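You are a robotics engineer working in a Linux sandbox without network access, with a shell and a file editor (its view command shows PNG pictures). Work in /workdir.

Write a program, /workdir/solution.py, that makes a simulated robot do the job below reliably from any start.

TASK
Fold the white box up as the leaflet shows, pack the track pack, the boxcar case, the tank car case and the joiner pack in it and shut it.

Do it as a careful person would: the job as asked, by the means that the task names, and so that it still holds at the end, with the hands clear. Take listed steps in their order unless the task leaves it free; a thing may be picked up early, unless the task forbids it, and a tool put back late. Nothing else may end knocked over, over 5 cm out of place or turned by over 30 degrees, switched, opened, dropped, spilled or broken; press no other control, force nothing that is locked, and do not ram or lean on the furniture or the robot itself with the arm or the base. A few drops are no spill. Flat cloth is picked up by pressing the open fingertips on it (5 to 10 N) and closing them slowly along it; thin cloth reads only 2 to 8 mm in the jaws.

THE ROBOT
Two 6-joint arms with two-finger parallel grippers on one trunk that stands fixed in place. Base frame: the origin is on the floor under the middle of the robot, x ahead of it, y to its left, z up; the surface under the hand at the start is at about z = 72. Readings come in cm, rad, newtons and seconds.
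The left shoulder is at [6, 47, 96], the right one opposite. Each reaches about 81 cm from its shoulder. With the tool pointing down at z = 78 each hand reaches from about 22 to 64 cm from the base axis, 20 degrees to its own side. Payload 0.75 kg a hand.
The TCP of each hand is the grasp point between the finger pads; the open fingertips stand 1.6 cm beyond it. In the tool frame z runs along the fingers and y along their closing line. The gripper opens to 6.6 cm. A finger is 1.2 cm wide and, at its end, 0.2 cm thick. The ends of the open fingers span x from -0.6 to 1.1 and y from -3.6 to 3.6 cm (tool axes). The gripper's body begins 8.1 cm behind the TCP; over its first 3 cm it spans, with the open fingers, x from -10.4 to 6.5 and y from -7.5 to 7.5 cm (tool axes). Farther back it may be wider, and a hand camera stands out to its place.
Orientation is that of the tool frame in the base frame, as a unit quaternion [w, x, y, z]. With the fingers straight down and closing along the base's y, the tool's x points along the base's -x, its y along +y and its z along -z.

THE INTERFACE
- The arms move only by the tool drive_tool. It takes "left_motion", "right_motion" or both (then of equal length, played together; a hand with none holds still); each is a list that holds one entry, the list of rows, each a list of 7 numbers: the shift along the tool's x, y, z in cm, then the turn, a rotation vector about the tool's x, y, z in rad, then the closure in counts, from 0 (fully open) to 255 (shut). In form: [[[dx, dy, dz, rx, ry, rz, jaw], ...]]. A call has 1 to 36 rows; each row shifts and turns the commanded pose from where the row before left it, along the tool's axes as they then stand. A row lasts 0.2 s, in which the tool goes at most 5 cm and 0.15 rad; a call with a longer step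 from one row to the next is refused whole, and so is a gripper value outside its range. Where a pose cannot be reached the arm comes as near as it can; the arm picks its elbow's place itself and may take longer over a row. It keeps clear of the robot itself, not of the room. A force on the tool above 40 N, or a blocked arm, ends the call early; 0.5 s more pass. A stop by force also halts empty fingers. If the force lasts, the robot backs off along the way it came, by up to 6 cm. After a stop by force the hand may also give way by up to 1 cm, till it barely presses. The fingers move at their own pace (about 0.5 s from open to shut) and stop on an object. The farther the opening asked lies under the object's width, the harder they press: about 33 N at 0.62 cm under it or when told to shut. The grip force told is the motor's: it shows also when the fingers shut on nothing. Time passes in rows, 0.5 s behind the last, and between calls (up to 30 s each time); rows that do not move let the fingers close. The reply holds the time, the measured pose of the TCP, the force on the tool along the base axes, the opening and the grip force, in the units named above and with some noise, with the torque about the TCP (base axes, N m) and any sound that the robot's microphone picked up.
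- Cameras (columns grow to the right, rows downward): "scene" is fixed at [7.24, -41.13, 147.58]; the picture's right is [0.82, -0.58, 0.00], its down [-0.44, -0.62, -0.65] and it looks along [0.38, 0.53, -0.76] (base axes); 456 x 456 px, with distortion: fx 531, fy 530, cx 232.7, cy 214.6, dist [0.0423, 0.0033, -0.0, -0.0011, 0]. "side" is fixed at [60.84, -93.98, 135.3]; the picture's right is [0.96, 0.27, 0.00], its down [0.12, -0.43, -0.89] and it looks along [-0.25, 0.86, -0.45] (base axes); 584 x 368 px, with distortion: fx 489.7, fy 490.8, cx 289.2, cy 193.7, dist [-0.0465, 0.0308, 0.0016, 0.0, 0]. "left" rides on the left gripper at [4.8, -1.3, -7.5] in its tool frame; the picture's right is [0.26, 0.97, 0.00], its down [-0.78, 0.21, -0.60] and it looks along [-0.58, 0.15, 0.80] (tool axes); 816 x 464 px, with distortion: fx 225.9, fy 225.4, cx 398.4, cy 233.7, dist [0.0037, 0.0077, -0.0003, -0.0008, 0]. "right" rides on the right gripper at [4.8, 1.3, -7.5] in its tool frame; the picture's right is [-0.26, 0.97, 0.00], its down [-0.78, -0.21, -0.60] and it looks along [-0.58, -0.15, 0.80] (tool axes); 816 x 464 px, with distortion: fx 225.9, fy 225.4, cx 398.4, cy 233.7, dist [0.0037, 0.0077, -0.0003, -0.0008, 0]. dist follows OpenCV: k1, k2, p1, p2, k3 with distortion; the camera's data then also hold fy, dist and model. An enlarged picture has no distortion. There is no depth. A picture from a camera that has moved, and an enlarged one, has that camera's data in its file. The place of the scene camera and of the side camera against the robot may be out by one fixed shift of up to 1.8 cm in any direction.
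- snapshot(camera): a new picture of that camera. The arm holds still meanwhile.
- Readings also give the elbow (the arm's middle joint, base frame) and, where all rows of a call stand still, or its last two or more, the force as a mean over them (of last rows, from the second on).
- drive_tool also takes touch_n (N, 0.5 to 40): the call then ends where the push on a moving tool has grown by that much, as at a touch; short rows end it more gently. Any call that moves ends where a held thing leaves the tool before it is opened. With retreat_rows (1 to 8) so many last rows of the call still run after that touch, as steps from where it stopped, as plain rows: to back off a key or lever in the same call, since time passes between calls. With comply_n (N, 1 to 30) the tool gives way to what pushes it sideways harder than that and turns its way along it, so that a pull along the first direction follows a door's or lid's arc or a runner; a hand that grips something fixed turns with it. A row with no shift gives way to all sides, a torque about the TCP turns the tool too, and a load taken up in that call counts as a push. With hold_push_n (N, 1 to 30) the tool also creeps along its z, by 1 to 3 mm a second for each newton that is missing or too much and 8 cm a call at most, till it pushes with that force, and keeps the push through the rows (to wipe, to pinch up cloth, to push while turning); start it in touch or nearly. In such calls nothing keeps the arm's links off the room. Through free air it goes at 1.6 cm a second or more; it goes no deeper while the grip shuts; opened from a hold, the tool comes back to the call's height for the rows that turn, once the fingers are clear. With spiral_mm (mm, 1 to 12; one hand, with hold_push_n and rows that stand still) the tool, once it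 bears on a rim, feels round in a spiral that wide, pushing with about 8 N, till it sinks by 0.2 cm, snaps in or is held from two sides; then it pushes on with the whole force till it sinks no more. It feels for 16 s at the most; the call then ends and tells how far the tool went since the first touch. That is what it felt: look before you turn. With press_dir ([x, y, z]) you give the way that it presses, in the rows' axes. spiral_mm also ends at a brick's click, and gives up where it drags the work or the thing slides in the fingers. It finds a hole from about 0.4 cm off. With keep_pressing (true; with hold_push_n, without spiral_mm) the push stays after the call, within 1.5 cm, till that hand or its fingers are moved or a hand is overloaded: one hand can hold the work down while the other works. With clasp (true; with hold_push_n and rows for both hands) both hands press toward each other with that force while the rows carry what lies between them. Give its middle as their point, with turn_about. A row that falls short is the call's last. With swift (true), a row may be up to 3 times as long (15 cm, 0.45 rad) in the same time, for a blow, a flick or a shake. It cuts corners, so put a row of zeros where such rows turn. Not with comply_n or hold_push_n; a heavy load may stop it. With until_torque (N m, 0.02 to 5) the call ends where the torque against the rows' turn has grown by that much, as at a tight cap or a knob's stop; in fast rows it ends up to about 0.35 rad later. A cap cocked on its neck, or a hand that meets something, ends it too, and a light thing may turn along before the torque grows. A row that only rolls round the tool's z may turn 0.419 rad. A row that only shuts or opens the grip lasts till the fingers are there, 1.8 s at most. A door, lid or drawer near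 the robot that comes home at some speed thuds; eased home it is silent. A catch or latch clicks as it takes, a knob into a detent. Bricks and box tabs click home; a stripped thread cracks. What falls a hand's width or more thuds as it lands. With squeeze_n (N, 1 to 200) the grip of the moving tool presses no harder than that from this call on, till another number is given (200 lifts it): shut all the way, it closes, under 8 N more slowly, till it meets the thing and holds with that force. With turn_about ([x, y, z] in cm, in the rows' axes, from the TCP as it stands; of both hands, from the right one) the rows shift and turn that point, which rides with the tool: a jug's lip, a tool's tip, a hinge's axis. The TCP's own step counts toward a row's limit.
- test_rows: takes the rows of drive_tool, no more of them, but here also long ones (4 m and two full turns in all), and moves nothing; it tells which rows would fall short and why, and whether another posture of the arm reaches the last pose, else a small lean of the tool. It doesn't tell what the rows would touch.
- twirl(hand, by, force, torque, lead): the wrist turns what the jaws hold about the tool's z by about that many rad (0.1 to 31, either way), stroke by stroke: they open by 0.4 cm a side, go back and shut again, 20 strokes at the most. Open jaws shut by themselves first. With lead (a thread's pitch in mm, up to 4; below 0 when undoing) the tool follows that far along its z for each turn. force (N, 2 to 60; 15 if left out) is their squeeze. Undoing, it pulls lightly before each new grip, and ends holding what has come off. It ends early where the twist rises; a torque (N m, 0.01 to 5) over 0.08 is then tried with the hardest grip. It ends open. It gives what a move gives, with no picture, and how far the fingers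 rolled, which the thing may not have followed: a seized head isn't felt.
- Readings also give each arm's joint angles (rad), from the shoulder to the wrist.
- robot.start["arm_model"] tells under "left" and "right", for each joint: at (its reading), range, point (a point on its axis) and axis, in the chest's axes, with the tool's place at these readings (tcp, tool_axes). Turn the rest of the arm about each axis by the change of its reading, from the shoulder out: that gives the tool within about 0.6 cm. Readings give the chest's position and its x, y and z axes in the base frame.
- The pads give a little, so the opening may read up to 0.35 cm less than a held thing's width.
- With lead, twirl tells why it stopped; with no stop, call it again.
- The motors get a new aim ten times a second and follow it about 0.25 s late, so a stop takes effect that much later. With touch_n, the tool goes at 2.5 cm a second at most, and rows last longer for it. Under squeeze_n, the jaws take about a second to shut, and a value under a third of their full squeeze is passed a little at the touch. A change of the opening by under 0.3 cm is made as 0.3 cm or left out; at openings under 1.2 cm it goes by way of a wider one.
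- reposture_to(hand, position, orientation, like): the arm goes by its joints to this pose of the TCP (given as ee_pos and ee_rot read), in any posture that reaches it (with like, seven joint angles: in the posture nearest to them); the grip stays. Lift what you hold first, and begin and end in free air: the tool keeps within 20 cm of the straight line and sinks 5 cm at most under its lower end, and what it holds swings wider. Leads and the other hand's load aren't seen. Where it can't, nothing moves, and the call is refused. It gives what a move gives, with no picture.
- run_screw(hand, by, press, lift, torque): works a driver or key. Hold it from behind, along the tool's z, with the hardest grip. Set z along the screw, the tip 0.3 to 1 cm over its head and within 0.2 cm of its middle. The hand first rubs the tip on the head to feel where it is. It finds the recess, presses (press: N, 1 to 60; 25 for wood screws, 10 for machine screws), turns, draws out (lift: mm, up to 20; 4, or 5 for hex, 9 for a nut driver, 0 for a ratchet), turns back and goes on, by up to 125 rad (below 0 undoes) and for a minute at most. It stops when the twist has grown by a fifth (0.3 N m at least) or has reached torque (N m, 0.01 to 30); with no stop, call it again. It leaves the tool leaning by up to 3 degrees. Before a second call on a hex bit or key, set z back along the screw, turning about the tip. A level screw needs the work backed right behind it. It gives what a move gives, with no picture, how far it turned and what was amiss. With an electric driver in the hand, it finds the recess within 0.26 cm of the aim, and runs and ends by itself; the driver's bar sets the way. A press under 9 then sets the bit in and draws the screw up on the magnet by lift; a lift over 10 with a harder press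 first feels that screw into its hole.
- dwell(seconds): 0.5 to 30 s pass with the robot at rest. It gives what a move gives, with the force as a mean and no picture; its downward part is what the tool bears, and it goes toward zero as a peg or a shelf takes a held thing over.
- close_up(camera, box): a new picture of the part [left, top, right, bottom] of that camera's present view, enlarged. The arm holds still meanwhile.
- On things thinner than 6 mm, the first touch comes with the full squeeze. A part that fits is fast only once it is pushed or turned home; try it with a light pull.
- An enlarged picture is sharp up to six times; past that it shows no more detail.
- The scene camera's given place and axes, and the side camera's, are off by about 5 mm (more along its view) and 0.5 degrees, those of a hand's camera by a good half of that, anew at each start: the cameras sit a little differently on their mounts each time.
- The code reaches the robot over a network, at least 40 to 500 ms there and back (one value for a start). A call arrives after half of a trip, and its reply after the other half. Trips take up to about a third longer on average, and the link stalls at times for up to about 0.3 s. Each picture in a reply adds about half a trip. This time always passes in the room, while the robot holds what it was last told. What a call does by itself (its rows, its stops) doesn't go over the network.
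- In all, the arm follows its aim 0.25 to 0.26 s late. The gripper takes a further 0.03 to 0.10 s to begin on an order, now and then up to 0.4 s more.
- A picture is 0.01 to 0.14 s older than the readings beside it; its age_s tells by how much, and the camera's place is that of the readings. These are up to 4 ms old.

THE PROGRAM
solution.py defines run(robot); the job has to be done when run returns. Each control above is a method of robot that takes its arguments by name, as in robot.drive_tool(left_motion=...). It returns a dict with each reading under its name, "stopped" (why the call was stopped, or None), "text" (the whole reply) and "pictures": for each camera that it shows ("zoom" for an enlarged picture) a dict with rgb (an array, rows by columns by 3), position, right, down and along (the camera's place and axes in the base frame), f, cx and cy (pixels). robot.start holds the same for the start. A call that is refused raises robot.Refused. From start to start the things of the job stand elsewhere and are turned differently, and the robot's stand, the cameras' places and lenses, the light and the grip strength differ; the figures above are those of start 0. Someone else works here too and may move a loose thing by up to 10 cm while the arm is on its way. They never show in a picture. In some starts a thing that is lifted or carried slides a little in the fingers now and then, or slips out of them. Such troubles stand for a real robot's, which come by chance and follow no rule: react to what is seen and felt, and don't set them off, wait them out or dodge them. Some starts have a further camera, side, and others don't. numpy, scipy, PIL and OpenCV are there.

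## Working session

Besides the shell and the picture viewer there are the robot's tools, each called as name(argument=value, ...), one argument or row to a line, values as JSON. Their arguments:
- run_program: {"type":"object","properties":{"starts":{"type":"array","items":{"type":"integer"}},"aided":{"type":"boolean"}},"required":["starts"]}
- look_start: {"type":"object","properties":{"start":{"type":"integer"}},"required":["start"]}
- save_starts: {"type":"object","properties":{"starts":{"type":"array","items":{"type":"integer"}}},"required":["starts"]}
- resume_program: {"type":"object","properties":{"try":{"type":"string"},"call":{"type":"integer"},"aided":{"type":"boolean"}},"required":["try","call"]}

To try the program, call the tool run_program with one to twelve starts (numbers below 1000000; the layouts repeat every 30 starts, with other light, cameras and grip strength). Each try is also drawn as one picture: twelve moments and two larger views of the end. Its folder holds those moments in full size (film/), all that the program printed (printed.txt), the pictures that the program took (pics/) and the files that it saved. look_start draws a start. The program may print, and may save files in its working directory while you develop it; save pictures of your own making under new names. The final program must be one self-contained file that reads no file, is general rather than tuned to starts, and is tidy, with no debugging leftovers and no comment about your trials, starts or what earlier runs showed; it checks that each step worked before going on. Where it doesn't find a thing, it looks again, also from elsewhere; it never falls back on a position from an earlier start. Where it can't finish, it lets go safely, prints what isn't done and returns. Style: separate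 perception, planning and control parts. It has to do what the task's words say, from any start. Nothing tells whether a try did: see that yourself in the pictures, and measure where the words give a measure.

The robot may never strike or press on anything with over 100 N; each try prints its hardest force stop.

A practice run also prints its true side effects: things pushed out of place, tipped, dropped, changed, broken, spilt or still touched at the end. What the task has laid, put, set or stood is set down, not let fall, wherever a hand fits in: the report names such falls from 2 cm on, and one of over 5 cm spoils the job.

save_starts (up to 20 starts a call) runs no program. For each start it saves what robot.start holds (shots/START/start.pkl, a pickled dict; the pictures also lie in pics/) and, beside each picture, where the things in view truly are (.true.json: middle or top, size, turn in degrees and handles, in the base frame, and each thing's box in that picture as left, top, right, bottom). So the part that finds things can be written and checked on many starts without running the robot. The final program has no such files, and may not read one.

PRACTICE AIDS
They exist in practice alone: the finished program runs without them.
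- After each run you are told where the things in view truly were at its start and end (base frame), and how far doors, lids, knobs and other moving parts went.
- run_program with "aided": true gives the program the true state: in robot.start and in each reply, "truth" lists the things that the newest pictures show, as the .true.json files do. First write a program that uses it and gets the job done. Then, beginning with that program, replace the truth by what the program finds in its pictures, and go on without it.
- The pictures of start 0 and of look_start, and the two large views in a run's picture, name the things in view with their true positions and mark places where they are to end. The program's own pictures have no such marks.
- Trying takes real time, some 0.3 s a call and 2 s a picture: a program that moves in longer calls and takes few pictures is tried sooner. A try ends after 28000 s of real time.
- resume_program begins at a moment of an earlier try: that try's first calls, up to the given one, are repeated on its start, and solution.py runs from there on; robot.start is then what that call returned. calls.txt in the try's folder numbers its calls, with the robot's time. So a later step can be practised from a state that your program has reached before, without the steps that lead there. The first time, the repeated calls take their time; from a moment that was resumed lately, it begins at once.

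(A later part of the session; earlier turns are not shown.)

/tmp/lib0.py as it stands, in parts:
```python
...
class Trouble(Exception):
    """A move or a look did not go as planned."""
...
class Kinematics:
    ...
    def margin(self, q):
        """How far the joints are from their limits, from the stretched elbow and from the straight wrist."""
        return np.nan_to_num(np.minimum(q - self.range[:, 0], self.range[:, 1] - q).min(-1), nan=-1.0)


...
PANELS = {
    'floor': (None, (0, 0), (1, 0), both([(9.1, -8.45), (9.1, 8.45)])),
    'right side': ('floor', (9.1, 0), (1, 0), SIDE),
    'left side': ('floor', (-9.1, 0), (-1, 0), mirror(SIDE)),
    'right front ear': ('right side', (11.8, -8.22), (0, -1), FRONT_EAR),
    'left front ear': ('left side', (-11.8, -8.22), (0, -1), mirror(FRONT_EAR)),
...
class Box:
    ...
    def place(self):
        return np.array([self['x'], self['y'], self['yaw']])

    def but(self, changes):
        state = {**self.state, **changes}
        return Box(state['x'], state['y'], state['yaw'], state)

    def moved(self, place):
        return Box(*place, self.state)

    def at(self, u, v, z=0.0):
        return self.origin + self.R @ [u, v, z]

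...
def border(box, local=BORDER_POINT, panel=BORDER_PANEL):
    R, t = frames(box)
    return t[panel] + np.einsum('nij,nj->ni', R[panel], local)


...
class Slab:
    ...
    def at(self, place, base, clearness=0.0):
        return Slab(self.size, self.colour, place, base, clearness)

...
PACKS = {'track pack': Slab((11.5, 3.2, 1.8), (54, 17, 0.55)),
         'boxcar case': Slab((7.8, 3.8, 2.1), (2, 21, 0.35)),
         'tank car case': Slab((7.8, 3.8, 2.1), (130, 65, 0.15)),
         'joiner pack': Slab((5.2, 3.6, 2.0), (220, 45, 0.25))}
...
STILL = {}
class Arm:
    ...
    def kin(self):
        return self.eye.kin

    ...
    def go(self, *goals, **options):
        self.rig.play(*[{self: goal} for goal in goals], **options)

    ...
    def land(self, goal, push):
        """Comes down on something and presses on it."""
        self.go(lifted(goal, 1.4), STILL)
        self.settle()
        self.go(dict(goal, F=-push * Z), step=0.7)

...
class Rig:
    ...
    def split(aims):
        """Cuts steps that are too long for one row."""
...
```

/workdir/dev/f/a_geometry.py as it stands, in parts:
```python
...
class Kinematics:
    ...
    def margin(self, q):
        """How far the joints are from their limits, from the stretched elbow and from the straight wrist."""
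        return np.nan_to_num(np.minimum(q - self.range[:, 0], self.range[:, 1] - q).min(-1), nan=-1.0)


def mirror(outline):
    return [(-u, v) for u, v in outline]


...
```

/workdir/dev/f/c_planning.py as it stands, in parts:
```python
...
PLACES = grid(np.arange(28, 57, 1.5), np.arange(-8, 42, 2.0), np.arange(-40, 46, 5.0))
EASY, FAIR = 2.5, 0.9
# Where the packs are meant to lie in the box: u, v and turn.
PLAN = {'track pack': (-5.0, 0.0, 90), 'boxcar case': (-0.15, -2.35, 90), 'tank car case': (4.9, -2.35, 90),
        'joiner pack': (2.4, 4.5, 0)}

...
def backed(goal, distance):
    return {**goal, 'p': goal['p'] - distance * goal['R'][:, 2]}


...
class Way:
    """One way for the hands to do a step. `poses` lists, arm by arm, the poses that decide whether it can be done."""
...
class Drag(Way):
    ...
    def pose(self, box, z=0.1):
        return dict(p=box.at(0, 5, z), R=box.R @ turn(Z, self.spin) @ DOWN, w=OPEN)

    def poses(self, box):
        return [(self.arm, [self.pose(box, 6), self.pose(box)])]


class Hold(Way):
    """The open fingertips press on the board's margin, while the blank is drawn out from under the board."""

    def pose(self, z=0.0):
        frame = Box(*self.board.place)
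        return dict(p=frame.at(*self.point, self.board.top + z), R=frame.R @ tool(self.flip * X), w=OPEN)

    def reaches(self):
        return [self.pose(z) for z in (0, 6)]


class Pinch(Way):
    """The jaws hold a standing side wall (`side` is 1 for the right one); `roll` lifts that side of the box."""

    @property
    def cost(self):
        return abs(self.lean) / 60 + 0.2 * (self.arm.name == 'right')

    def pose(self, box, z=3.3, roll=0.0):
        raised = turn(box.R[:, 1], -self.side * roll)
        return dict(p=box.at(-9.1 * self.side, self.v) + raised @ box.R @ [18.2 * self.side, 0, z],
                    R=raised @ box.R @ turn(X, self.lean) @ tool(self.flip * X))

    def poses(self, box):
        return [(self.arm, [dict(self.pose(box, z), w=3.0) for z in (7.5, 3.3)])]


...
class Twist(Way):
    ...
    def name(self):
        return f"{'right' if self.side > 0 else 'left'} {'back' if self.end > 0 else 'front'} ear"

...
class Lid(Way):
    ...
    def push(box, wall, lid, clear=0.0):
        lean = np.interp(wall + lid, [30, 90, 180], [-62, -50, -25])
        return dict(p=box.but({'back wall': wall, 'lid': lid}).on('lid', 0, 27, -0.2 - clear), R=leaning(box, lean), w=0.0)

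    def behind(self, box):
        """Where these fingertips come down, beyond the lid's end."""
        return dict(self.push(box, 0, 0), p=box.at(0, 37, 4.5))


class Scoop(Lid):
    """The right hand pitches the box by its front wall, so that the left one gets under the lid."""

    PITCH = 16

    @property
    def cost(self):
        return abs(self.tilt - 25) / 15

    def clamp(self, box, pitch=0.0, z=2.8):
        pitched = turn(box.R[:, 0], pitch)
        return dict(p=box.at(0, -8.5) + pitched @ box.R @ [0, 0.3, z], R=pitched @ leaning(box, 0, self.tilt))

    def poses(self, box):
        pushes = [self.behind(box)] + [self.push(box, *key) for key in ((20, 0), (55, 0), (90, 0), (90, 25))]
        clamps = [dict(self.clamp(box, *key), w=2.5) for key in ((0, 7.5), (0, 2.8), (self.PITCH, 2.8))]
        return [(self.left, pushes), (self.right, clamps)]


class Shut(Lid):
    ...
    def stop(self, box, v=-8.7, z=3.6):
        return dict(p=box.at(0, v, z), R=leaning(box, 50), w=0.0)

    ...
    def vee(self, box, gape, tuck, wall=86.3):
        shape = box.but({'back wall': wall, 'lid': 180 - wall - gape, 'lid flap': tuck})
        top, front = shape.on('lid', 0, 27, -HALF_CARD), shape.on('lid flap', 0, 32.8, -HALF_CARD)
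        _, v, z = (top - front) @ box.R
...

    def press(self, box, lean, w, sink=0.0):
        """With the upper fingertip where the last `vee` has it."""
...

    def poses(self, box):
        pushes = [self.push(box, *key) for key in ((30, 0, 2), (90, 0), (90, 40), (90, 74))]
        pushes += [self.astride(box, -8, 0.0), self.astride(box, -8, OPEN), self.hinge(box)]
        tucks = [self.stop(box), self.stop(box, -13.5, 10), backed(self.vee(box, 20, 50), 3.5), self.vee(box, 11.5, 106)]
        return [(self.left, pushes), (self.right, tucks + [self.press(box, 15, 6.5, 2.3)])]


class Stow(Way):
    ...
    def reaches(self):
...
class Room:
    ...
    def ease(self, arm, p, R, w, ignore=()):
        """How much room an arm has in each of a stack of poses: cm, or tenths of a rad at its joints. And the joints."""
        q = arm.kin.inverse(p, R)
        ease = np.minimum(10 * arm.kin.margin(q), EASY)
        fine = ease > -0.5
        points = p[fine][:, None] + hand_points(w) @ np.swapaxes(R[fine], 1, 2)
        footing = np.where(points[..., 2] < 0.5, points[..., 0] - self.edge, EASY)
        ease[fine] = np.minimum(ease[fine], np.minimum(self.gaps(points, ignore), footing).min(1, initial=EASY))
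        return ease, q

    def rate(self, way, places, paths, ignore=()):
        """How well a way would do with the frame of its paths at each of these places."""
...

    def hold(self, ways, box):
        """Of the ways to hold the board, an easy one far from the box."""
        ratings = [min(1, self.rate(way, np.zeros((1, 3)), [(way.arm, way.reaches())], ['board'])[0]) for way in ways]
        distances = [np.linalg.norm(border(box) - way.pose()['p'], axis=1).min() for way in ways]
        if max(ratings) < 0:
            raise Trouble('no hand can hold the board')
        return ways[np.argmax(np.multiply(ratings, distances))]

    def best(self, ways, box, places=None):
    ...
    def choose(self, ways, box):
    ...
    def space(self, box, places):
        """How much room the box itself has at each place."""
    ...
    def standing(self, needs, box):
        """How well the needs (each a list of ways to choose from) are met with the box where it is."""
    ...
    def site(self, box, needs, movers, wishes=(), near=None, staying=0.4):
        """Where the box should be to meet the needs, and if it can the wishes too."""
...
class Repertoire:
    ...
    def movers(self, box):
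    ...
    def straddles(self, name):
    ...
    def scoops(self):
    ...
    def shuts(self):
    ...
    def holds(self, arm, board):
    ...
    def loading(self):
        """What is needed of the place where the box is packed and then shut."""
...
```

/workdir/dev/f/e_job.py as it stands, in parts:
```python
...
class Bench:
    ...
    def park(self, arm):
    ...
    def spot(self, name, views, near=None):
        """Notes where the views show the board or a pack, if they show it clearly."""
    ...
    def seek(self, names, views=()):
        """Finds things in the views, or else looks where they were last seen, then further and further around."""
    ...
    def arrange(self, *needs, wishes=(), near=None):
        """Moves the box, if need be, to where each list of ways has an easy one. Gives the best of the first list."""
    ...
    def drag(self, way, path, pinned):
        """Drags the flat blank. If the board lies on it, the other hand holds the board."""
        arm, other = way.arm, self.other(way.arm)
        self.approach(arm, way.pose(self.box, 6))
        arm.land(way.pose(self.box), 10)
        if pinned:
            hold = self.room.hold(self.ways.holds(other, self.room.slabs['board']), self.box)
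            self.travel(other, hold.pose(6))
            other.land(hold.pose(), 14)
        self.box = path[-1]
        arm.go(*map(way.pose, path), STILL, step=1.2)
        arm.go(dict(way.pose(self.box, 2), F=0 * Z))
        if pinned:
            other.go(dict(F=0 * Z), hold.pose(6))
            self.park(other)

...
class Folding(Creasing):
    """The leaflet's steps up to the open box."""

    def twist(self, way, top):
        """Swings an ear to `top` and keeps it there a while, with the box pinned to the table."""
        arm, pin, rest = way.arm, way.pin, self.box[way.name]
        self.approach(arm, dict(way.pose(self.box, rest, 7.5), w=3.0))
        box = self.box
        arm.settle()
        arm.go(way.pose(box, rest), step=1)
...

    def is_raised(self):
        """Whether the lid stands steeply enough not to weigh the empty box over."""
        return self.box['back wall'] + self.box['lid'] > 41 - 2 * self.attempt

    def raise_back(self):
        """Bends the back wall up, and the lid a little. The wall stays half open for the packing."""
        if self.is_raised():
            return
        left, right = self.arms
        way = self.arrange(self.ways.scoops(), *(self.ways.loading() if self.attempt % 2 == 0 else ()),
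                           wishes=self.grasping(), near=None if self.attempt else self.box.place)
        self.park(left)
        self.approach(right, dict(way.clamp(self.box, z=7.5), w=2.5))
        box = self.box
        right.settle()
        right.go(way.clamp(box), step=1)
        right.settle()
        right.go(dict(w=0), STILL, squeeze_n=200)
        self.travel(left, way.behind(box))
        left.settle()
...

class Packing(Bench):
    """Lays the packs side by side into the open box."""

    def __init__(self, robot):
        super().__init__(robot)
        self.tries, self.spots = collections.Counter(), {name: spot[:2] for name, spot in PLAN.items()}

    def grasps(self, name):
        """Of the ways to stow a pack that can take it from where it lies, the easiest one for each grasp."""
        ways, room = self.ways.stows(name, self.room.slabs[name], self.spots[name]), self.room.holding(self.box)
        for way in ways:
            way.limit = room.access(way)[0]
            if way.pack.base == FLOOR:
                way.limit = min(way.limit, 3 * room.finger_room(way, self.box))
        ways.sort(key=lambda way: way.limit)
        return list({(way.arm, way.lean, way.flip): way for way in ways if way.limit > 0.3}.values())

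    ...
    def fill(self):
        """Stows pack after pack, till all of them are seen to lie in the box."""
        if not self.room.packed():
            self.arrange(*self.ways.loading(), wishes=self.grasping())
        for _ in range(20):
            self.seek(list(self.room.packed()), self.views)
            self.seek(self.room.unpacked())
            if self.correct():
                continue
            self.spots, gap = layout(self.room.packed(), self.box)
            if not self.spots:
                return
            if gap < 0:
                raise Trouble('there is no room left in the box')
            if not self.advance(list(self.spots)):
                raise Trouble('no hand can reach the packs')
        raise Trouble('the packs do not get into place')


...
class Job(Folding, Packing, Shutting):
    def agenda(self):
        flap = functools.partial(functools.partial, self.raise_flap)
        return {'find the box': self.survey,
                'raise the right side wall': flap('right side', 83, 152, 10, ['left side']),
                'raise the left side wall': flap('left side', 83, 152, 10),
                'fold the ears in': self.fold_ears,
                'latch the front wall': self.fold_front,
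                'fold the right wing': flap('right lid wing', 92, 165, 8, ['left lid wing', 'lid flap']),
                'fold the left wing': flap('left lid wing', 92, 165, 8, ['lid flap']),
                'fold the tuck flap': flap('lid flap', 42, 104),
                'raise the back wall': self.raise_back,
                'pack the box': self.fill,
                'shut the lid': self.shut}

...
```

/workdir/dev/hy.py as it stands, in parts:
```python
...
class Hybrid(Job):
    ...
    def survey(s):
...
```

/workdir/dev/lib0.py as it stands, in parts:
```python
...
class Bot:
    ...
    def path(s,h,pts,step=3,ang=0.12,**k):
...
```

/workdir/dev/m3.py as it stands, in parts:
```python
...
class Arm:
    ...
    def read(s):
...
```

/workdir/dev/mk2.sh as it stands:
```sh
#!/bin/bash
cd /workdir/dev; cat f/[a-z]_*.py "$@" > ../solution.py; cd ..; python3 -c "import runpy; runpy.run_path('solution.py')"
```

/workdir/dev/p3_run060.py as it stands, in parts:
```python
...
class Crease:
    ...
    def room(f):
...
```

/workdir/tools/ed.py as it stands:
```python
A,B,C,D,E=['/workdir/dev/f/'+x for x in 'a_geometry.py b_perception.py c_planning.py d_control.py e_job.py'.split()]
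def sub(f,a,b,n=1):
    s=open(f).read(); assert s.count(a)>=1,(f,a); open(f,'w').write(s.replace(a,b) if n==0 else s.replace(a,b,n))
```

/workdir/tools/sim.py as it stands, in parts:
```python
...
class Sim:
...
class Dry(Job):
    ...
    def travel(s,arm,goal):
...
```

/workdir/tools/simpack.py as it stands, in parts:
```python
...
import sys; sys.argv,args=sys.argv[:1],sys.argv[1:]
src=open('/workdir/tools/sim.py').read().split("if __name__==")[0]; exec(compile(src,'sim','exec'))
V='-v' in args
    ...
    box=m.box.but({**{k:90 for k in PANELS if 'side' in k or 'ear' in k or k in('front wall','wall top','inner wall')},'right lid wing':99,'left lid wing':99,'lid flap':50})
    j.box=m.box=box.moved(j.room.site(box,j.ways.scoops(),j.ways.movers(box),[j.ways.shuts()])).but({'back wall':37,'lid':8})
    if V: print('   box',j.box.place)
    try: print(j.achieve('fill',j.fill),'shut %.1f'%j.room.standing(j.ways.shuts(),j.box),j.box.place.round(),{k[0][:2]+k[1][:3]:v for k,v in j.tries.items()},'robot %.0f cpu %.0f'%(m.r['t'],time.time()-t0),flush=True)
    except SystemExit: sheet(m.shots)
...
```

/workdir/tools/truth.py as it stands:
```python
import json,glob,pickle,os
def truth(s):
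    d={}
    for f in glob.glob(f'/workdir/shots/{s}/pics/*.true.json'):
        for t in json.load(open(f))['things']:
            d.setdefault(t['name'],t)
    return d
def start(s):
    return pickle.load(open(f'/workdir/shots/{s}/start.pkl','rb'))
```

```bash
cd /workdir && cat > /tmp/e2.py <<'E'
import sys,re; sys.path.insert(0,'/workdir/tools')
from ed import *
s=open(E).read()
a=s.index('    def is_raised(self):'); b=s.index('class Packing(Bench):')
block=s[a:b].rstrip('\n')+'\n\n'
s=s[:a].rstrip('\n')+'\n\n\n'+s[b:]
k=s.index('    def grasps(self, name):')
s=s[:k]+'''    def berth(self, *needs, near=None):
        """Moves the empty box, if need be, to where it can be packed and shut, and these needs are met too."""
        wishes = [self.grasps(name) for name in PACKS if name in self.room.slabs]
        return self.arrange(*needs, *self.ways.loading(), wishes=wishes, near=near)

'''+block+s[k:]
open(E,'w').write(s)
sub(E,'''        left, right = self.arms
        way = self.arrange(self.ways.scoops(), *(self.ways.loading() if self.attempt % 2 == 0 else ()),
                           wishes=self.grasping(), near=None if self.attempt else self.box.place)
''','''        scoops, (left, right) = self.ways.scoops(), self.arms
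        way = self.arrange(scoops) if self.attempt else self.berth(scoops, near=self.box.place)
''')
sub(E,"self.arrange(*self.ways.loading(), wishes=self.grasping())","self.berth()")
sub(E,'"""Lays the packs side by side into the open box."""','"""Raises the back wall, and lays the packs side by side into the open box."""')
sub(E,'''"""The leaflet's steps up to the open box."""''','''"""Folds the ears in and the front wall over them."""''')
sub('/workdir/tools/simpack.py',"j.room.site(box,j.ways.scoops(),j.ways.movers(box),[j.ways.shuts()])","j.room.site(box,[j.ways.scoops(),*j.ways.loading()],j.ways.movers(box),(setattr(j,'box',box.moved((35,30,0))),[j.grasps(k) for k in PACKS])[1])")
sub('/workdir/tools/simpack.py',"j.room.standing(j.ways.shuts(),j.box)","j.room.standing([j.ways.shuts()],j.box)")
E
python3 /tmp/e2.py; dev/mk2.sh
OMP_NUM_THREADS=1 timeout 560 python3 -u tools/simpack.py 14 22 17 -v > /tmp/a.txt 2>&1 &
OMP_NUM_THREADS=1 timeout 560 python3 -u tools/simpack.py 29 16 3 -v > /tmp/b.txt 2>&1; wait; cat /tmp/a.txt /tmp/b.txt | grep -v "^   obs" | cut -c1-170
```

```text
LAYOUT 14
   box [31.5 17.   5. ]
   carry track left 30 0 1.3 1.2 [-5.  0.]
   RELAY tank  right 30 0 1.7 [48. -5. 67.] [ 44.  -4. 112.] 0.6
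   carry tank  left 30 0 1.6 1.6 [ 4.9  -2.35]
   carry boxca right 30 0 1.4 0.7 [-0.15 -2.35]
   carry joine left 15 0 2.0 2.0 [2.4  4.62]
carry joiner pack robot 292 cpu 59 [30.3 15.7  4.6]
True shut 0.4 [30. 16.  5.] {'trsto': 1, 'tarel': 1, 'tasto': 1, 'bosto': 1, 'josto': 1} robot 292 cpu 69
LAYOUT 22
   box [41. 13. 15.]
   carry boxca left -30 0 0.7 0.7 [-0.15 -2.35]
   RELAY tank  right 30 0 2.0 [48. -7. 68.] [ 44.  -4. 113.] 0.6
   carry tank  left -30 0 1.5 1.5 [ 4.9  -2.35]
   RELAY track right 30 0 1.7 [55. -9. 74.] [ 48.  -6. 119.] 0.6
   carry track left 30 0 0.8 0.7 [-5.01  0.01]
   rake joiner pack right [ 61.8 -11.7  66. ] [48.3 -2.7 66. ]
   carry joine left 30 0 1.1 1.0 [2.4  4.58]
carry joiner pack robot 383 cpu 63 [41.6 13.1 15.3]
True shut 0.8 [42. 13. 15.] {'bosto': 1, 'tarel': 1, 'tasto': 1, 'trrel': 1, 'trsto': 1, 'jorak': 1, 'josto': 1} robot 384 cpu 77
LAYOUT 17
   box [38.  13.5  7.5]
   carry track right 30 0 1.6 1.2 [-5.  0.]
   RELAY tank  right 30 0 1.7 [ 54. -12.   2.] [42. -6. 92.] 0.0
   carry tank  left -30 0 0.9 0.9 [ 4.9  -2.35]
   RELAY boxca right 30 -8 1.5 [ 55. -19.  10.] [ 40.  -9. 123.] 0.0
   carry boxca left -30 0 1.4 1.4 [-0.32 -2.32]
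   rake joiner pack left [51.8  2.2  0.8] [47.3 -0.8  0.8]
   carry joine left 30 0 1.3 1.3 [2.4  4.74]
carry joiner pack robot 418 cpu 58 [38.3 13.3  8.7]
True shut 1.7 [38. 13.  9.] {'trsto': 1, 'tarel': 1, 'tasto': 1, 'borel': 1, 'bosto': 1, 'jorak': 1, 'josto': 1} robot 419 cpu 67
LAYOUT 29
   box [37.5 18.  15. ]
   carry track left 15 8 0.8 0.8 [-5.  0.]
   RELAY tank  right 0 0 1.8 [45. -9. 43.] [ 43.  -6. -70.] 0.6
   carry tank  left -30 0 1.6 1.5 [ 4.9  -2.35]
   RELAY boxca right 15 0 2.3 [ 50. -14.  50.] [ 43.  -6. -63.] 0.6
   carry boxca left 30 0 1.7 1.6 [-0.21 -2.33]
   carry joine left 0 0 2.1 2.1 [2.4  4.57]
carry joiner pack robot 361 cpu 62 [37.3 18.3 16.2]
True shut 0.3 [37. 18. 16.] {'trsto': 1, 'tarel': 1, 'tasto': 1, 'borel': 1, 'bosto': 1, 'josto': 1} robot 362 cpu 71
LAYOUT 16
   box [40. 12.  5.]
   carry boxca left -30 0 1.3 1.3 [-0.15 -2.35]
   RELAY tank  right 15 0 2.0 [ 49.  -6. -94.] [ 46.  -4. -72.] 0.6
   carry tank  left -30 0 1.5 1.5 [ 4.9  -2.36]
   rake track pack right [ 55.5  -6.2 -88.1] [ 43.5  -4.7 -88.1]
   carry track left 30 0 1.5 1.5 [-5.  0.]
   rake joiner pack right [62.5 -6.2 84. ] [49.  -1.7 84. ]
   carry joine left 30 0 0.7 0.7 [2.4  4.64]
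carry joiner pack robot 393 cpu 66 [39.7 12.4  4.3]
True shut 1.5 [40. 12.  4.] {'bosto': 1, 'tarel': 1, 'tasto': 1, 'trrak': 1, 'trsto': 1, 'jorak': 1, 'josto': 1} robot 394 cpu 75
LAYOUT 3
   box [34.5 15.5  7.5]
   carry track right 30 0 1.6 1.0 [-5.  0.]
   carry boxca left 15 0 1.5 1.5 [-0.15 -2.35]
   carry tank  left -30 0 1.2 1.2 [ 4.9  -2.35]
   RELAY joine right 30 8 1.1 [54. -6. 75.] [44. -2. 75.] 0.6
   carry joine left 30 0 1.5 1.5 [2.4  4.59]
carry joiner pack robot 303 cpu 39 [34.1 16.3  9.5]
True shut -1.0 [34. 16.  9.] {'trsto': 1, 'bosto': 1, 'tasto': 1, 'jorel': 1, 'josto': 1} robot 304 cpu 50
```

```bash
cd /workdir && cat > /tmp/e3.py <<'E'
import sys,re; sys.path.insert(0,'/workdir/tools')
from ed import *
sub(A,'''        return np.nan_to_num(np.minimum(q - self.range[:, 0], self.range[:, 1] - q).min(-1), nan=-1.0)
''','''        return np.nan_to_num(np.minimum(q - self.range[:, 0], self.range[:, 1] - q).min(-1), nan=-1.0)

    def slack(self, q):
        """How much farther the arm could stretch."""
        return np.nan_to_num((self.upper + self.fore) * (0.9995 - np.cos((q[..., 2] - self.crook) / 2)))
''')
sub(C,"ease = np.minimum(10 * arm.kin.margin(q), EASY)","ease = np.minimum(np.minimum(10 * arm.kin.margin(q), 1.3 * arm.kin.slack(q)), EASY)")
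E
python3 /tmp/e3.py; dev/mk2.sh
OMP_NUM_THREADS=1 python3 -u tools/lay3.py 14 22 29 16 17 3  > /tmp/a.txt 2>&1 &
OMP_NUM_THREADS=1 python3 -u tools/lay3.py 11 2 13 18 20 7 > /tmp/b.txt 2>&1; wait; cat /tmp/a.txt /tmp/b.txt
```

```text
14 all 0.6 [31. 17.  5.] bare 0.8 [31.  17.5 -5. ] bare+scoop 0.6 [31. 17.  5.] tilt0 -0.6 [27.  16.5  0. ]
22 all 0.9 [42. 13. 15.] bare 0.9 [42. 13. 15.] bare+scoop 0.9 [42. 13. 15.] tilt0 -10.0 [40. 11.  0.]
29 all 0.3 [38.  17.5 10. ] bare 0.6 [37. 18. 15.] bare+scoop 0.3 [38.  17.5 10. ] tilt0 -10.0 [33.  16.5  5. ]
16 all 1.8 [40.  11.5  5. ] bare 1.8 [40.  11.5  5. ] bare+scoop 1.8 [40.  11.5  5. ] tilt0 0.5 [39. 10.  0.]
17 all 1.1 [38. 13. 15.] bare 1.1 [38. 13. 15.] bare+scoop 1.1 [38. 13. 15.] tilt0 0.0 [ 37.  12. -15.]
3 all 1.0 [34. 15.  5.] bare 1.3 [33.  15.5 10. ] bare+scoop 1.0 [34. 15.  5.] tilt0 0.5 [33. 14. -5.]
11 all 0.9 [34.  15.5 10. ] bare 1.4 [33.  15.5 10. ] bare+scoop 0.9 [34.  15.5 10. ] tilt0 0.9 [31. 14.  5.]
2 all 1.8 [33. 13. -5.] bare 1.8 [33. 13. -5.] bare+scoop 1.8 [33. 13. -5.] tilt0 1.8 [33. 13. -5.]
13 all 1.7 [37. 13. 10.] bare 1.8 [37. 13. 15.] bare+scoop 1.7 [37. 13. 10.] tilt0 0.7 [36. 12.  0.]
18 all 1.5 [35.  14.5 10. ] bare 1.7 [34.  14.5 10. ] bare+scoop 1.5 [35.  14.5 10. ] tilt0 1.4 [32.  13.5  0. ]
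20 all 1.8 [35. 14. 10.] bare 1.8 [35. 14. 10.] bare+scoop 1.8 [35. 14. 10.] tilt0 1.5 [32.  12.5 -5. ]
7 all 2.1 [33.  7.  0.] bare 2.2 [33.   3.5  0. ] bare+scoop 2.1 [33.  7.  0.] tilt0 2.2 [33.   3.5  0. ]
```

```bash
cd /workdir && cat > /tmp/t1.py <<'E'
import sys; sys.argv,args=sys.argv[:1],sys.argv[1:]
src=open('/workdir/tools/sim.py').read().split("if __name__==")[0]; exec(compile(src,'sim','exec'))
np.set_printoptions(precision=1,suppress=True,linewidth=200)
m=Sim(29); j=Dry(m); room=copy.copy(m.room); room.slabs={}
box=m.box.but({**{k:90 for k in PANELS if 'side' in k or 'ear' in k or k in('front wall','wall top','inner wall')},'right lid wing':99,'left lid wing':99,'lid flap':50,'back wall':37,'lid':8})
for yaw in 0,15:
  for way in j.ways.shuts()+j.ways.scoops():
    out=[]
    ys=np.arange(5,35,0.25); P=np.c_[0*ys+38,ys,0*ys+yaw]
    for arm,goals in way.poses(box.moved((0,0,0))):
        for g in goals:
            c=way.cost; r=room.rate(Way(),P,[(arm,[g])]); ok=ys[r>0]
            out.append('%s%.0f(%.0f)'%(arm.name[0],ok.max() if arm.name=='right' else ok.min(),np.degrees(np.arctan2(g['R'][1,2],-g['R'][2,2]))) if len(ok) else '--')
    print(yaw,type(way).__name__,way.tilt,*out)
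E
python3 /tmp/t1.py
```

```text
0 Shut 0 l5(-62) l5(-50) l5(-39) l5(-29) l5(-8) l5(-8) l5(-35) r26(50) r34(50) r11(4) r22(39) r17(15)
0 Shut 12 l5(-62) l5(-50) l5(-39) l5(-29) l5(-8) l5(-8) l5(-35) r26(50) r34(50) r14(4) r25(39) r19(15)
0 Shut 24 l5(-62) l5(-50) l5(-39) l5(-29) l5(-8) l5(-8) l5(-35) r26(50) r34(50) r16(4) r26(39) r20(15)
0 Scoop 25 l5(-62) l5(-62) l5(-57) l5(-50) l5(-43) r17(0) r16(0) r22(16)
0 Scoop 35 l5(-62) l5(-62) l5(-57) l5(-50) l5(-43) r18(0) r17(0) r22(16)
15 Shut 0 l5(-62) l5(-50) l5(-39) l5(-29) l5(-8) l5(-8) l5(-35) r21(50) r26(50) r10(4) r18(39) r14(15)
15 Shut 12 l5(-62) l5(-50) l5(-39) l5(-29) l5(-8) l5(-8) l5(-35) r21(50) r26(50) r14(4) r22(39) r18(15)
15 Shut 24 l5(-62) l5(-50) l5(-39) l5(-29) l5(-8) l5(-8) l5(-35) r21(50) r26(50) r18(4) r25(39) r21(15)
15 Scoop 25 l5(-62) l5(-62) l5(-57) l5(-50) l5(-43) r18(0) r17(0) r22(16)
15 Scoop 35 l5(-62) l5(-62) l5(-57) l5(-50) l5(-43) r20(0) r19(0) r24(16)
```

```bash
cd /workdir && (OMP_NUM_THREADS=1 timeout 570 python3 -u tools/sim.py 8 -v > /tmp/a.txt 2>&1 &
OMP_NUM_THREADS=1 timeout 570 python3 -u tools/sim.py 29 -v > /tmp/b.txt 2>&1; wait); cat /tmp/a.txt /tmp/b.txt | grep -v "^   obs" | cut -c1-170
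```

```text
LAYOUT 8
survey robot 207 cpu 60 [ 41.2   6.8 -11.1]
   shift [ 41.2   6.8 -11.1] [ 39.5   19.   -11.08]
raise_flapright side robot 294 cpu 23 [ 39.1  19.  -13.7]
raise_flapleft side robot 152 cpu 17 [ 39.8  18.  -12.6]
   shift [ 39.8  18.  -12.6] [40. 26. -5.]
   shift [40.5 24.2 -4.4] [ 38.   21.5 -17.5]
fold_ears robot 300 cpu 41 [ 38.7  22.2 -15.9]
   shift [ 38.7  22.2 -15.9] [37. 16.  0.]
fold_front robot 96 cpu 16 [37.1  9.5  2.1]
raise_flapright lid wing robot 158 cpu 13 [36.8  8.2 -0.5]
   shift [36.8  8.2 -0.5] [38.5  6.  -5. ]
raise_flapleft lid wing robot 143 cpu 30 [38.5  6.4 -7.3]
raise_flaplid flap robot 76 cpu 9 [38.8  4.9 -7.1]
raise_back robot 85 cpu 18 [38.6  4.9 -6.9]
   carry track right 15 0 2.0 2.0 [-5.  0.]
   carry boxca right 15 0 1.8 1.8 [-0.15 -2.35]
   carry tank  right 30 0 2.2 2.2 [ 4.9  -2.35]
   carry joine right 30 0 2.2 1.3 [2.4  4.89]
carry joiner pack robot 191 cpu 33 [37.3  3.8 -7.6]
shut robot 94 cpu 7 [37.7  4.  -7.3]
undone [] robot 1805 calls 484 pics 152 cpu 267
LAYOUT 29
survey robot 203 cpu 61 [42.7 32.1 -0. ]
   shift [42.9 32.8 -2.6] [42.  28.5 -2.6]
raise_flapright side robot 249 cpu 26 [41.7 27.4 -1.4]
   shift [41.7 27.4 -1.4] [44.5 32.  10. ]
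raise_flapleft side robot 206 cpu 28 [44.3 34.  14. ]
   shift [44.3 34.  14. ] [38.5 30.   0. ]
   shift [38.3 29.9 -0.1] [ 39.   34.  -42.5]
fold_ears robot 309 cpu 40 [ 37.7  32.5 -38.5]
   shift [ 37.7  32.5 -38.5] [35.5 30.  -5. ]
fold_front robot 109 cpu 19 [32.9 17.1 16.4]
   shift [32.9 17.1 16.4] [ 37.  30. -40.]
raise_flapright lid wing robot 199 cpu 32 [ 36.6  30.7 -43.7]
raise_flapleft lid wing robot 105 cpu 12 [ 35.9  30.2 -44.6]
raise_flaplid flap robot 111 cpu 13 [ 34.8  29.8 -47.5]
   shift [ 34.8  29.8 -47.5] [33.5 17.5 -2.5]
raise_back robot 128 cpu 32 [34.5 17.6 -1.1]
   shift [34.5 17.6 -1.1] [36.5 18.  17.5]
   shift [37.  18.6 16.9] [36.5 18.  17.5]
   carry track left 15 8 0.8 0.8 [-5.  0.]
   RELAY tank  right 0 0 1.8 [45. -9. 43.] [ 43.  -8. -70.] 0.6
   carry tank  left -30 0 1.3 1.3 [ 4.9  -2.35]
   RELAY boxca right 0 0 2.5 [ 50. -14.  50.] [ 43.  -6. -62.] 0.6
   carry boxca left 30 0 1.7 1.6 [-0.15 -2.35]
   carry joine left 0 0 2.1 2.1 [2.4 4.6]
carry joiner pack robot 464 cpu 66 [36.4 18.8 19.1]
   shift [36.4 18.8 19.1] [36.5 18.  17.5]
   !! shut room left -1.8 [24. 53.  4.]
   !! shut links-room left 2.2
Traceback (most recent call last):
  File "/tmp/lib0.py", line 1582, in aims
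    q = self.solve(self.p + (p - self.p) * t, self.R @ rotation(twist * t))
  File "/tmp/lib0.py", line 1553, in solve
    raise Trouble(f'the {self.name} hand cannot reach {np.round(p, 1)}')
Trouble: the right hand cannot reach [37.9 12.1  9.8]
shut robot 86 cpu 6 [36.  18.1 17.1]
Trying to shut the lid: the right hand cannot reach [37.9 12.1  9.8]
   !! shut box left -0.4 [33. 28. 15.]
   shift [36.1 18.2 15.4] [36.5 18.  17.5]
Traceback (most recent call last):
  File "/tmp/lib0.py", line 1582, in aims
    q = self.solve(self.p + (p - self.p) * t, self.R @ rotation(twist * t))
  File "/tmp/lib0.py", line 1553, in solve
    raise Trouble(f'the {self.name} hand cannot reach {np.round(p, 1)}')
Trouble: the right hand cannot reach [38.4 11.9  9.8]
shut robot 92 cpu 6 [36.4 18.  18.3]
Trying to shut the lid: the right hand cannot reach [38.4 11.9  9.8]
   shift [36.  17.9 19.2] [36.5 18.  17.5]
Traceback (most recent call last):
  File "/tmp/lib0.py", line 1582, in aims
    q = self.solve(self.p + (p - self.p) * t, self.R @ rotation(twist * t))
  File "/tmp/lib0.py", line 1553, in solve
    raise Trouble(f'the {self.name} hand cannot reach {np.round(p, 1)}')
Trouble: the right hand cannot reach [38.1 11.7 11.2]
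Traceback (most recent call last):
  File "/tmp/lib0.py", line 1582, in aims
    q = self.solve(self.p + (p - self.p) * t, self.R @ rotation(twist * t))
  File "/tmp/lib0.py", line 1553, in solve
    raise Trouble(f'the {self.name} hand cannot reach {np.round(p, 1)}')
Trouble: the right hand cannot reach [38.1 11.7 11.2]
shut robot 81 cpu 4 [36.7 18.  17.4]
```

```bash
cd /workdir && cat > /tmp/e4.py <<'E'
import sys,re; sys.path.insert(0,'/workdir/tools')
from ed import *
sub(C,'''        return dict(self.push(box, 0, 0), p=box.at(0, 37, 4.5))
''','''        return dict(self.push(box, 0, 0), p=box.at(*self.BEHIND))
''')
sub(C,"    PITCH = 16\n","    BEHIND, PITCH = (0, 37, 4.5), 16\n")
sub(C,'''    @property
    def cost(self):
        return self.tilt / 40
''','''    BEHIND = 0, 32, 6

    @property
    def cost(self):
        return self.tilt / 40
''')
sub(C,'''        pushes = [self.push(box, *key) for key in ((30, 0, 2), (90, 0), (90, 40), (90, 74))]
''','''        pushes = [self.behind(box)] + [self.push(box, *key) for key in ((20, 0), (90, 0), (90, 40), (90, 74))]
''')
sub(C,'''        tucks = [self.stop(box), self.stop(box, -13.5, 10), backed(self.vee(box, 20, 50), 3.5), self.vee(box, 11.5, 106)]
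        return [(self.left, pushes), (self.right, tucks + [self.press(box, 15, 6.5, 2.3)])]
''','''        touch = self.vee(box, 20, min(47, box['lid flap'] or 47))
        tucks = [self.stop(box), self.stop(box, -13.5, 10), backed(touch, 3.5), touch, self.vee(box, 11.5, 106)]
        return [(self.left, pushes), (self.right, tucks + [self.press(box, 15, 6.5, 2.3)])]
''')
sub(C,'''    """The open fingertips press on the board's margin, while the blank is drawn out from under the board."""''','''    """The open fingertips press on the board's margin, to hold the board or to draw it along."""''')
sub(C,'''    def hold(self, ways, box):
        """Of the ways to hold the board, an easy one far from the box."""
        ratings = [min(1, self.rate(way, np.zeros((1, 3)), [(way.arm, way.reaches())], ['board'])[0]) for way in ways]
        distances = [np.linalg.norm(border(box) - way.pose()['p'], axis=1).min() for way in ways]
        if max(ratings) < 0:
            raise Trouble('no hand can hold the board')
        return ways[np.argmax(np.multiply(ratings, distances))]
''','''    def hold(self, ways, merit):
        """Of the ways to hold the board, an easy one at a point of high merit."""
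        ratings = [min(1, self.rate(way, np.zeros((1, 3)), [(way.arm, way.reaches())], ['board'])[0]) for way in ways]
        if max(ratings) < 0:
            raise Trouble('no hand can hold the board')
        return ways[np.argmax([rating * merit(way.pose()['p']) for rating, way in zip(ratings, ways)])]

    def ample(self, needs, box):
        """Whether there is a place for the box that meets the needs with ease."""
        places = PLACES[self.space(box, PLACES) > 1.5]
        for ways in needs:
            places = places[self.best(ways, box, places) > 1.5] if len(places) else places
        return len(places) > 0
''')
sub(E,'''            hold = self.room.hold(self.ways.holds(other, self.room.slabs['board']), self.box)
''','''            holds = self.ways.holds(other, self.room.slabs['board'])
            hold = self.room.hold(holds, lambda point: np.linalg.norm(border(self.box) - point, axis=1).min())
''')
sub(E,'''    def berth(self, *needs, near=None):''','''    def make_room(self):
        """Draws the board a little away from the box, if the right hand could hardly reach over it for the lid."""
        board, arm = self.room.slabs['board'], self.right
        self.home = board.place if self.home is None else self.home
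        shift = (self.home - board.place) * [1, 1, 0] - 3.4 * Y
        if self.attempt > 2 or shift[1] > -1 or self.room.ample(self.ways.loading(), self.box.but(UPRIGHT)):
            return
        way = self.room.hold(self.ways.holds(arm, board), lambda point: 1 / (5 + abs(point[0] - board.place[0])))
        self.park(self.left)
        self.travel(arm, way.pose(6))
        arm.land(way.pose(), 14)
        arm.go(dict(p=arm.p + shift), STILL, STILL, step=0.7)
        arm.go(dict(F=0 * Z), dict(p=arm.p + 6 * Z))
        self.seek(['board'])
        self.seek(PACKS)
        if self.room.slabs['board'].place[1] > self.home[1] - 2:
            raise Trouble('the board did not come along')

    def berth(self, *needs, near=None):''')
sub(E,'''        self.tries, self.spots = collections.Counter(), {name: spot[:2] for name, spot in PLAN.items()}
''','''        self.tries, self.spots = collections.Counter(), {name: spot[:2] for name, spot in PLAN.items()}
        self.home = None
''')
sub(E,'''                'raise the right side wall':''','''                'make room': self.make_room,
                'raise the right side wall':''')
sub(C,'''EASY, FAIR = 2.5, 0.9
''','''EASY, FAIR = 2.5, 0.9
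# The creases of the box as it stands open.
UPRIGHT = {**dict.fromkeys(PANELS, 90), 'back wall': 37, 'lid': 8, 'lid flap': 50}
''')
E
python3 /tmp/e4.py; dev/mk2.sh; cat > /tmp/t2.py <<'E'
import sys; sys.argv,args=sys.argv[:1],sys.argv[1:]
src=open('/workdir/tools/sim.py').read().split("if __name__==")[0]; exec(compile(src,'sim','exec'))
np.set_printoptions(precision=1,suppress=True,linewidth=200)
for n in map(int,args):
    m=Sim(n); j=Dry(m); room=m.room; box=m.box.but(UPRIGHT); out=[]
    for d in 0,3.4:
        room.slabs={k:v.at(v.place-d*Y,v.base) for k,v in room.slabs.items()}
        t0=time.time(); a=room.ample(j.ways.loading(),box); t0=time.time()-t0
        needs=[j.ways.scoops(),*j.ways.loading()]
        try:
            p=room.site(box,needs,j.ways.movers(box)); b=box.moved(p); out.append('%s %s %.1f tilt %d'%(a,p,room.standing(needs,b),room.choose(j.ways.shuts(),b).tilt))
        except Trouble as e: out.append('%s none'%a)
        if a and not d: break
        if not d:
            board=room.slabs['board']
            try: w=room.hold(j.ways.holds(j.right,board),lambda point: 1 / (5 + abs(point[0] - board.place[0]))); out.append(str(w.pose()['p']-board.place*[1,1,0]))
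            except Trouble as e: out.append(str(e))
    print(n,*out,sep=' | ',flush=True)
E
OMP_NUM_THREADS=1 python3 -u /tmp/t2.py $(seq 0 2 29)  > /tmp/a.txt 2>&1 &
OMP_NUM_THREADS=1 python3 -u /tmp/t2.py $(seq 1 2 29) > /tmp/b.txt 2>&1; wait; cat /tmp/a.txt /tmp/b.txt | sort -n
```

```text
0 | True [37. 12. 10.] 2.0 tilt 12
1 | True [41.5  8.  10. ] 1.9 tilt 12
2 | True [34.5 14.  10. ] 1.6 tilt 12
3 | False [ 35.   14.5 -10. ] 1.0 tilt 24 | [ 2.  -6.6  0.6] | True [34. 12. -5.] 1.6 tilt 0
4 | True [40. 10. 10.] 2.1 tilt 12
5 | True [32.5 12.   0. ] 2.0 tilt 0
6 | True [32.5 12.   0. ] 2.0 tilt 0
7 | True [35.5 10.  -5. ] 2.1 tilt 0
8 | True [ 41.2   6.9 -11. ] 1.8 tilt 0
9 | True [37. 12. 10.] 2.0 tilt 12
10 | True [36.   9.5  1. ] 2.1 tilt 0
11 | False [32.  15.5  7.5] 1.1 tilt 12 | [-0.1 -6.9  0.6] | True [35.  13.5 10. ] 1.7 tilt 12
12 | True [37. 12. 10.] 2.0 tilt 12
13 | False [36.5 13.   7.5] 1.6 tilt 12 | [ 0.5 -6.9  0.6] | True [37. 12. 10.] 2.0 tilt 12
14 | False [31.  17.5 -2.5] 0.5 tilt 24 | [ 1.1 -6.8  0.6] | False [34.  14.5  7.5] 1.3 tilt 12
15 | True [36.1 13.2 12. ] 1.6 tilt 12
16 | False [39.5 11.   5. ] 1.6 tilt 12 | [-2.8 -6.3  0.6] | True [40. 10. 10.] 2.1 tilt 12
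17 | False [37.5 13.  12.5] 1.0 tilt 12 | [-5.1 -9.7  0.6] | True [38.5 12.   5. ] 1.5 tilt 12
18 | True [34.5 14.  10. ] 1.6 tilt 12
19 | True [32.5 12.   0. ] 2.0 tilt 0
20 | True [35.  13.5 10. ] 1.7 tilt 12
21 | True [37. 12. 10.] 2.0 tilt 12
22 | False [42. 13. 15.] 0.9 tilt 24 | [ 1.2 -6.8  0.6] | True [41.5 10.   5. ] 1.7 tilt 12
23 | True [40. 10. 10.] 2.1 tilt 12
24 | True [ 40.   2. -10.] 2.0 tilt 0
25 | True [37. 12. 10.] 2.0 tilt 12
26 | True [40. 10. 10.] 2.1 tilt 12
27 | True [40. 10. 10.] 2.1 tilt 12
28 | True [38.5  6.  -5. ] 2.1 tilt 0
29 | False [32.5 17.5  0. ] 0.3 tilt 24 | [ 0.2 -8.6  0.6] | False [34.  14.5  7.5] 1.3 tilt 12
```

```bash
cd /workdir; cat > dev/s70.py <<'E'
_agenda=Hybrid.agenda
def short_agenda(s):
    a=_agenda(s); return {**{k:a[k] for k in list(a)[:2]},'arr':lambda: s.arrange(s.ways.straddles('right side'),wishes=[s.ways.straddles('left side')])}
Hybrid.agenda=short_agenda
E
cat > /tmp/t3.py <<'E'
import sys; sys.argv,args=sys.argv[:1],sys.argv[1:]
src=open('/workdir/tools/sim.py').read().split("if __name__==")[0]; exec(compile(src,'sim','exec'))
V=True
m=Sim(29); j=Dry(m); j.survey()
try: j.make_room()
except Trouble as e: print(e)
print(m.r['t'])
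E
python3 /tmp/t3.py; dev/mk2.sh hook.py hy.py s70.py
```

```text
survey robot 203 cpu 55 [42.7 32.1 -0. ]
the board did not come along
237.39999999999998
```

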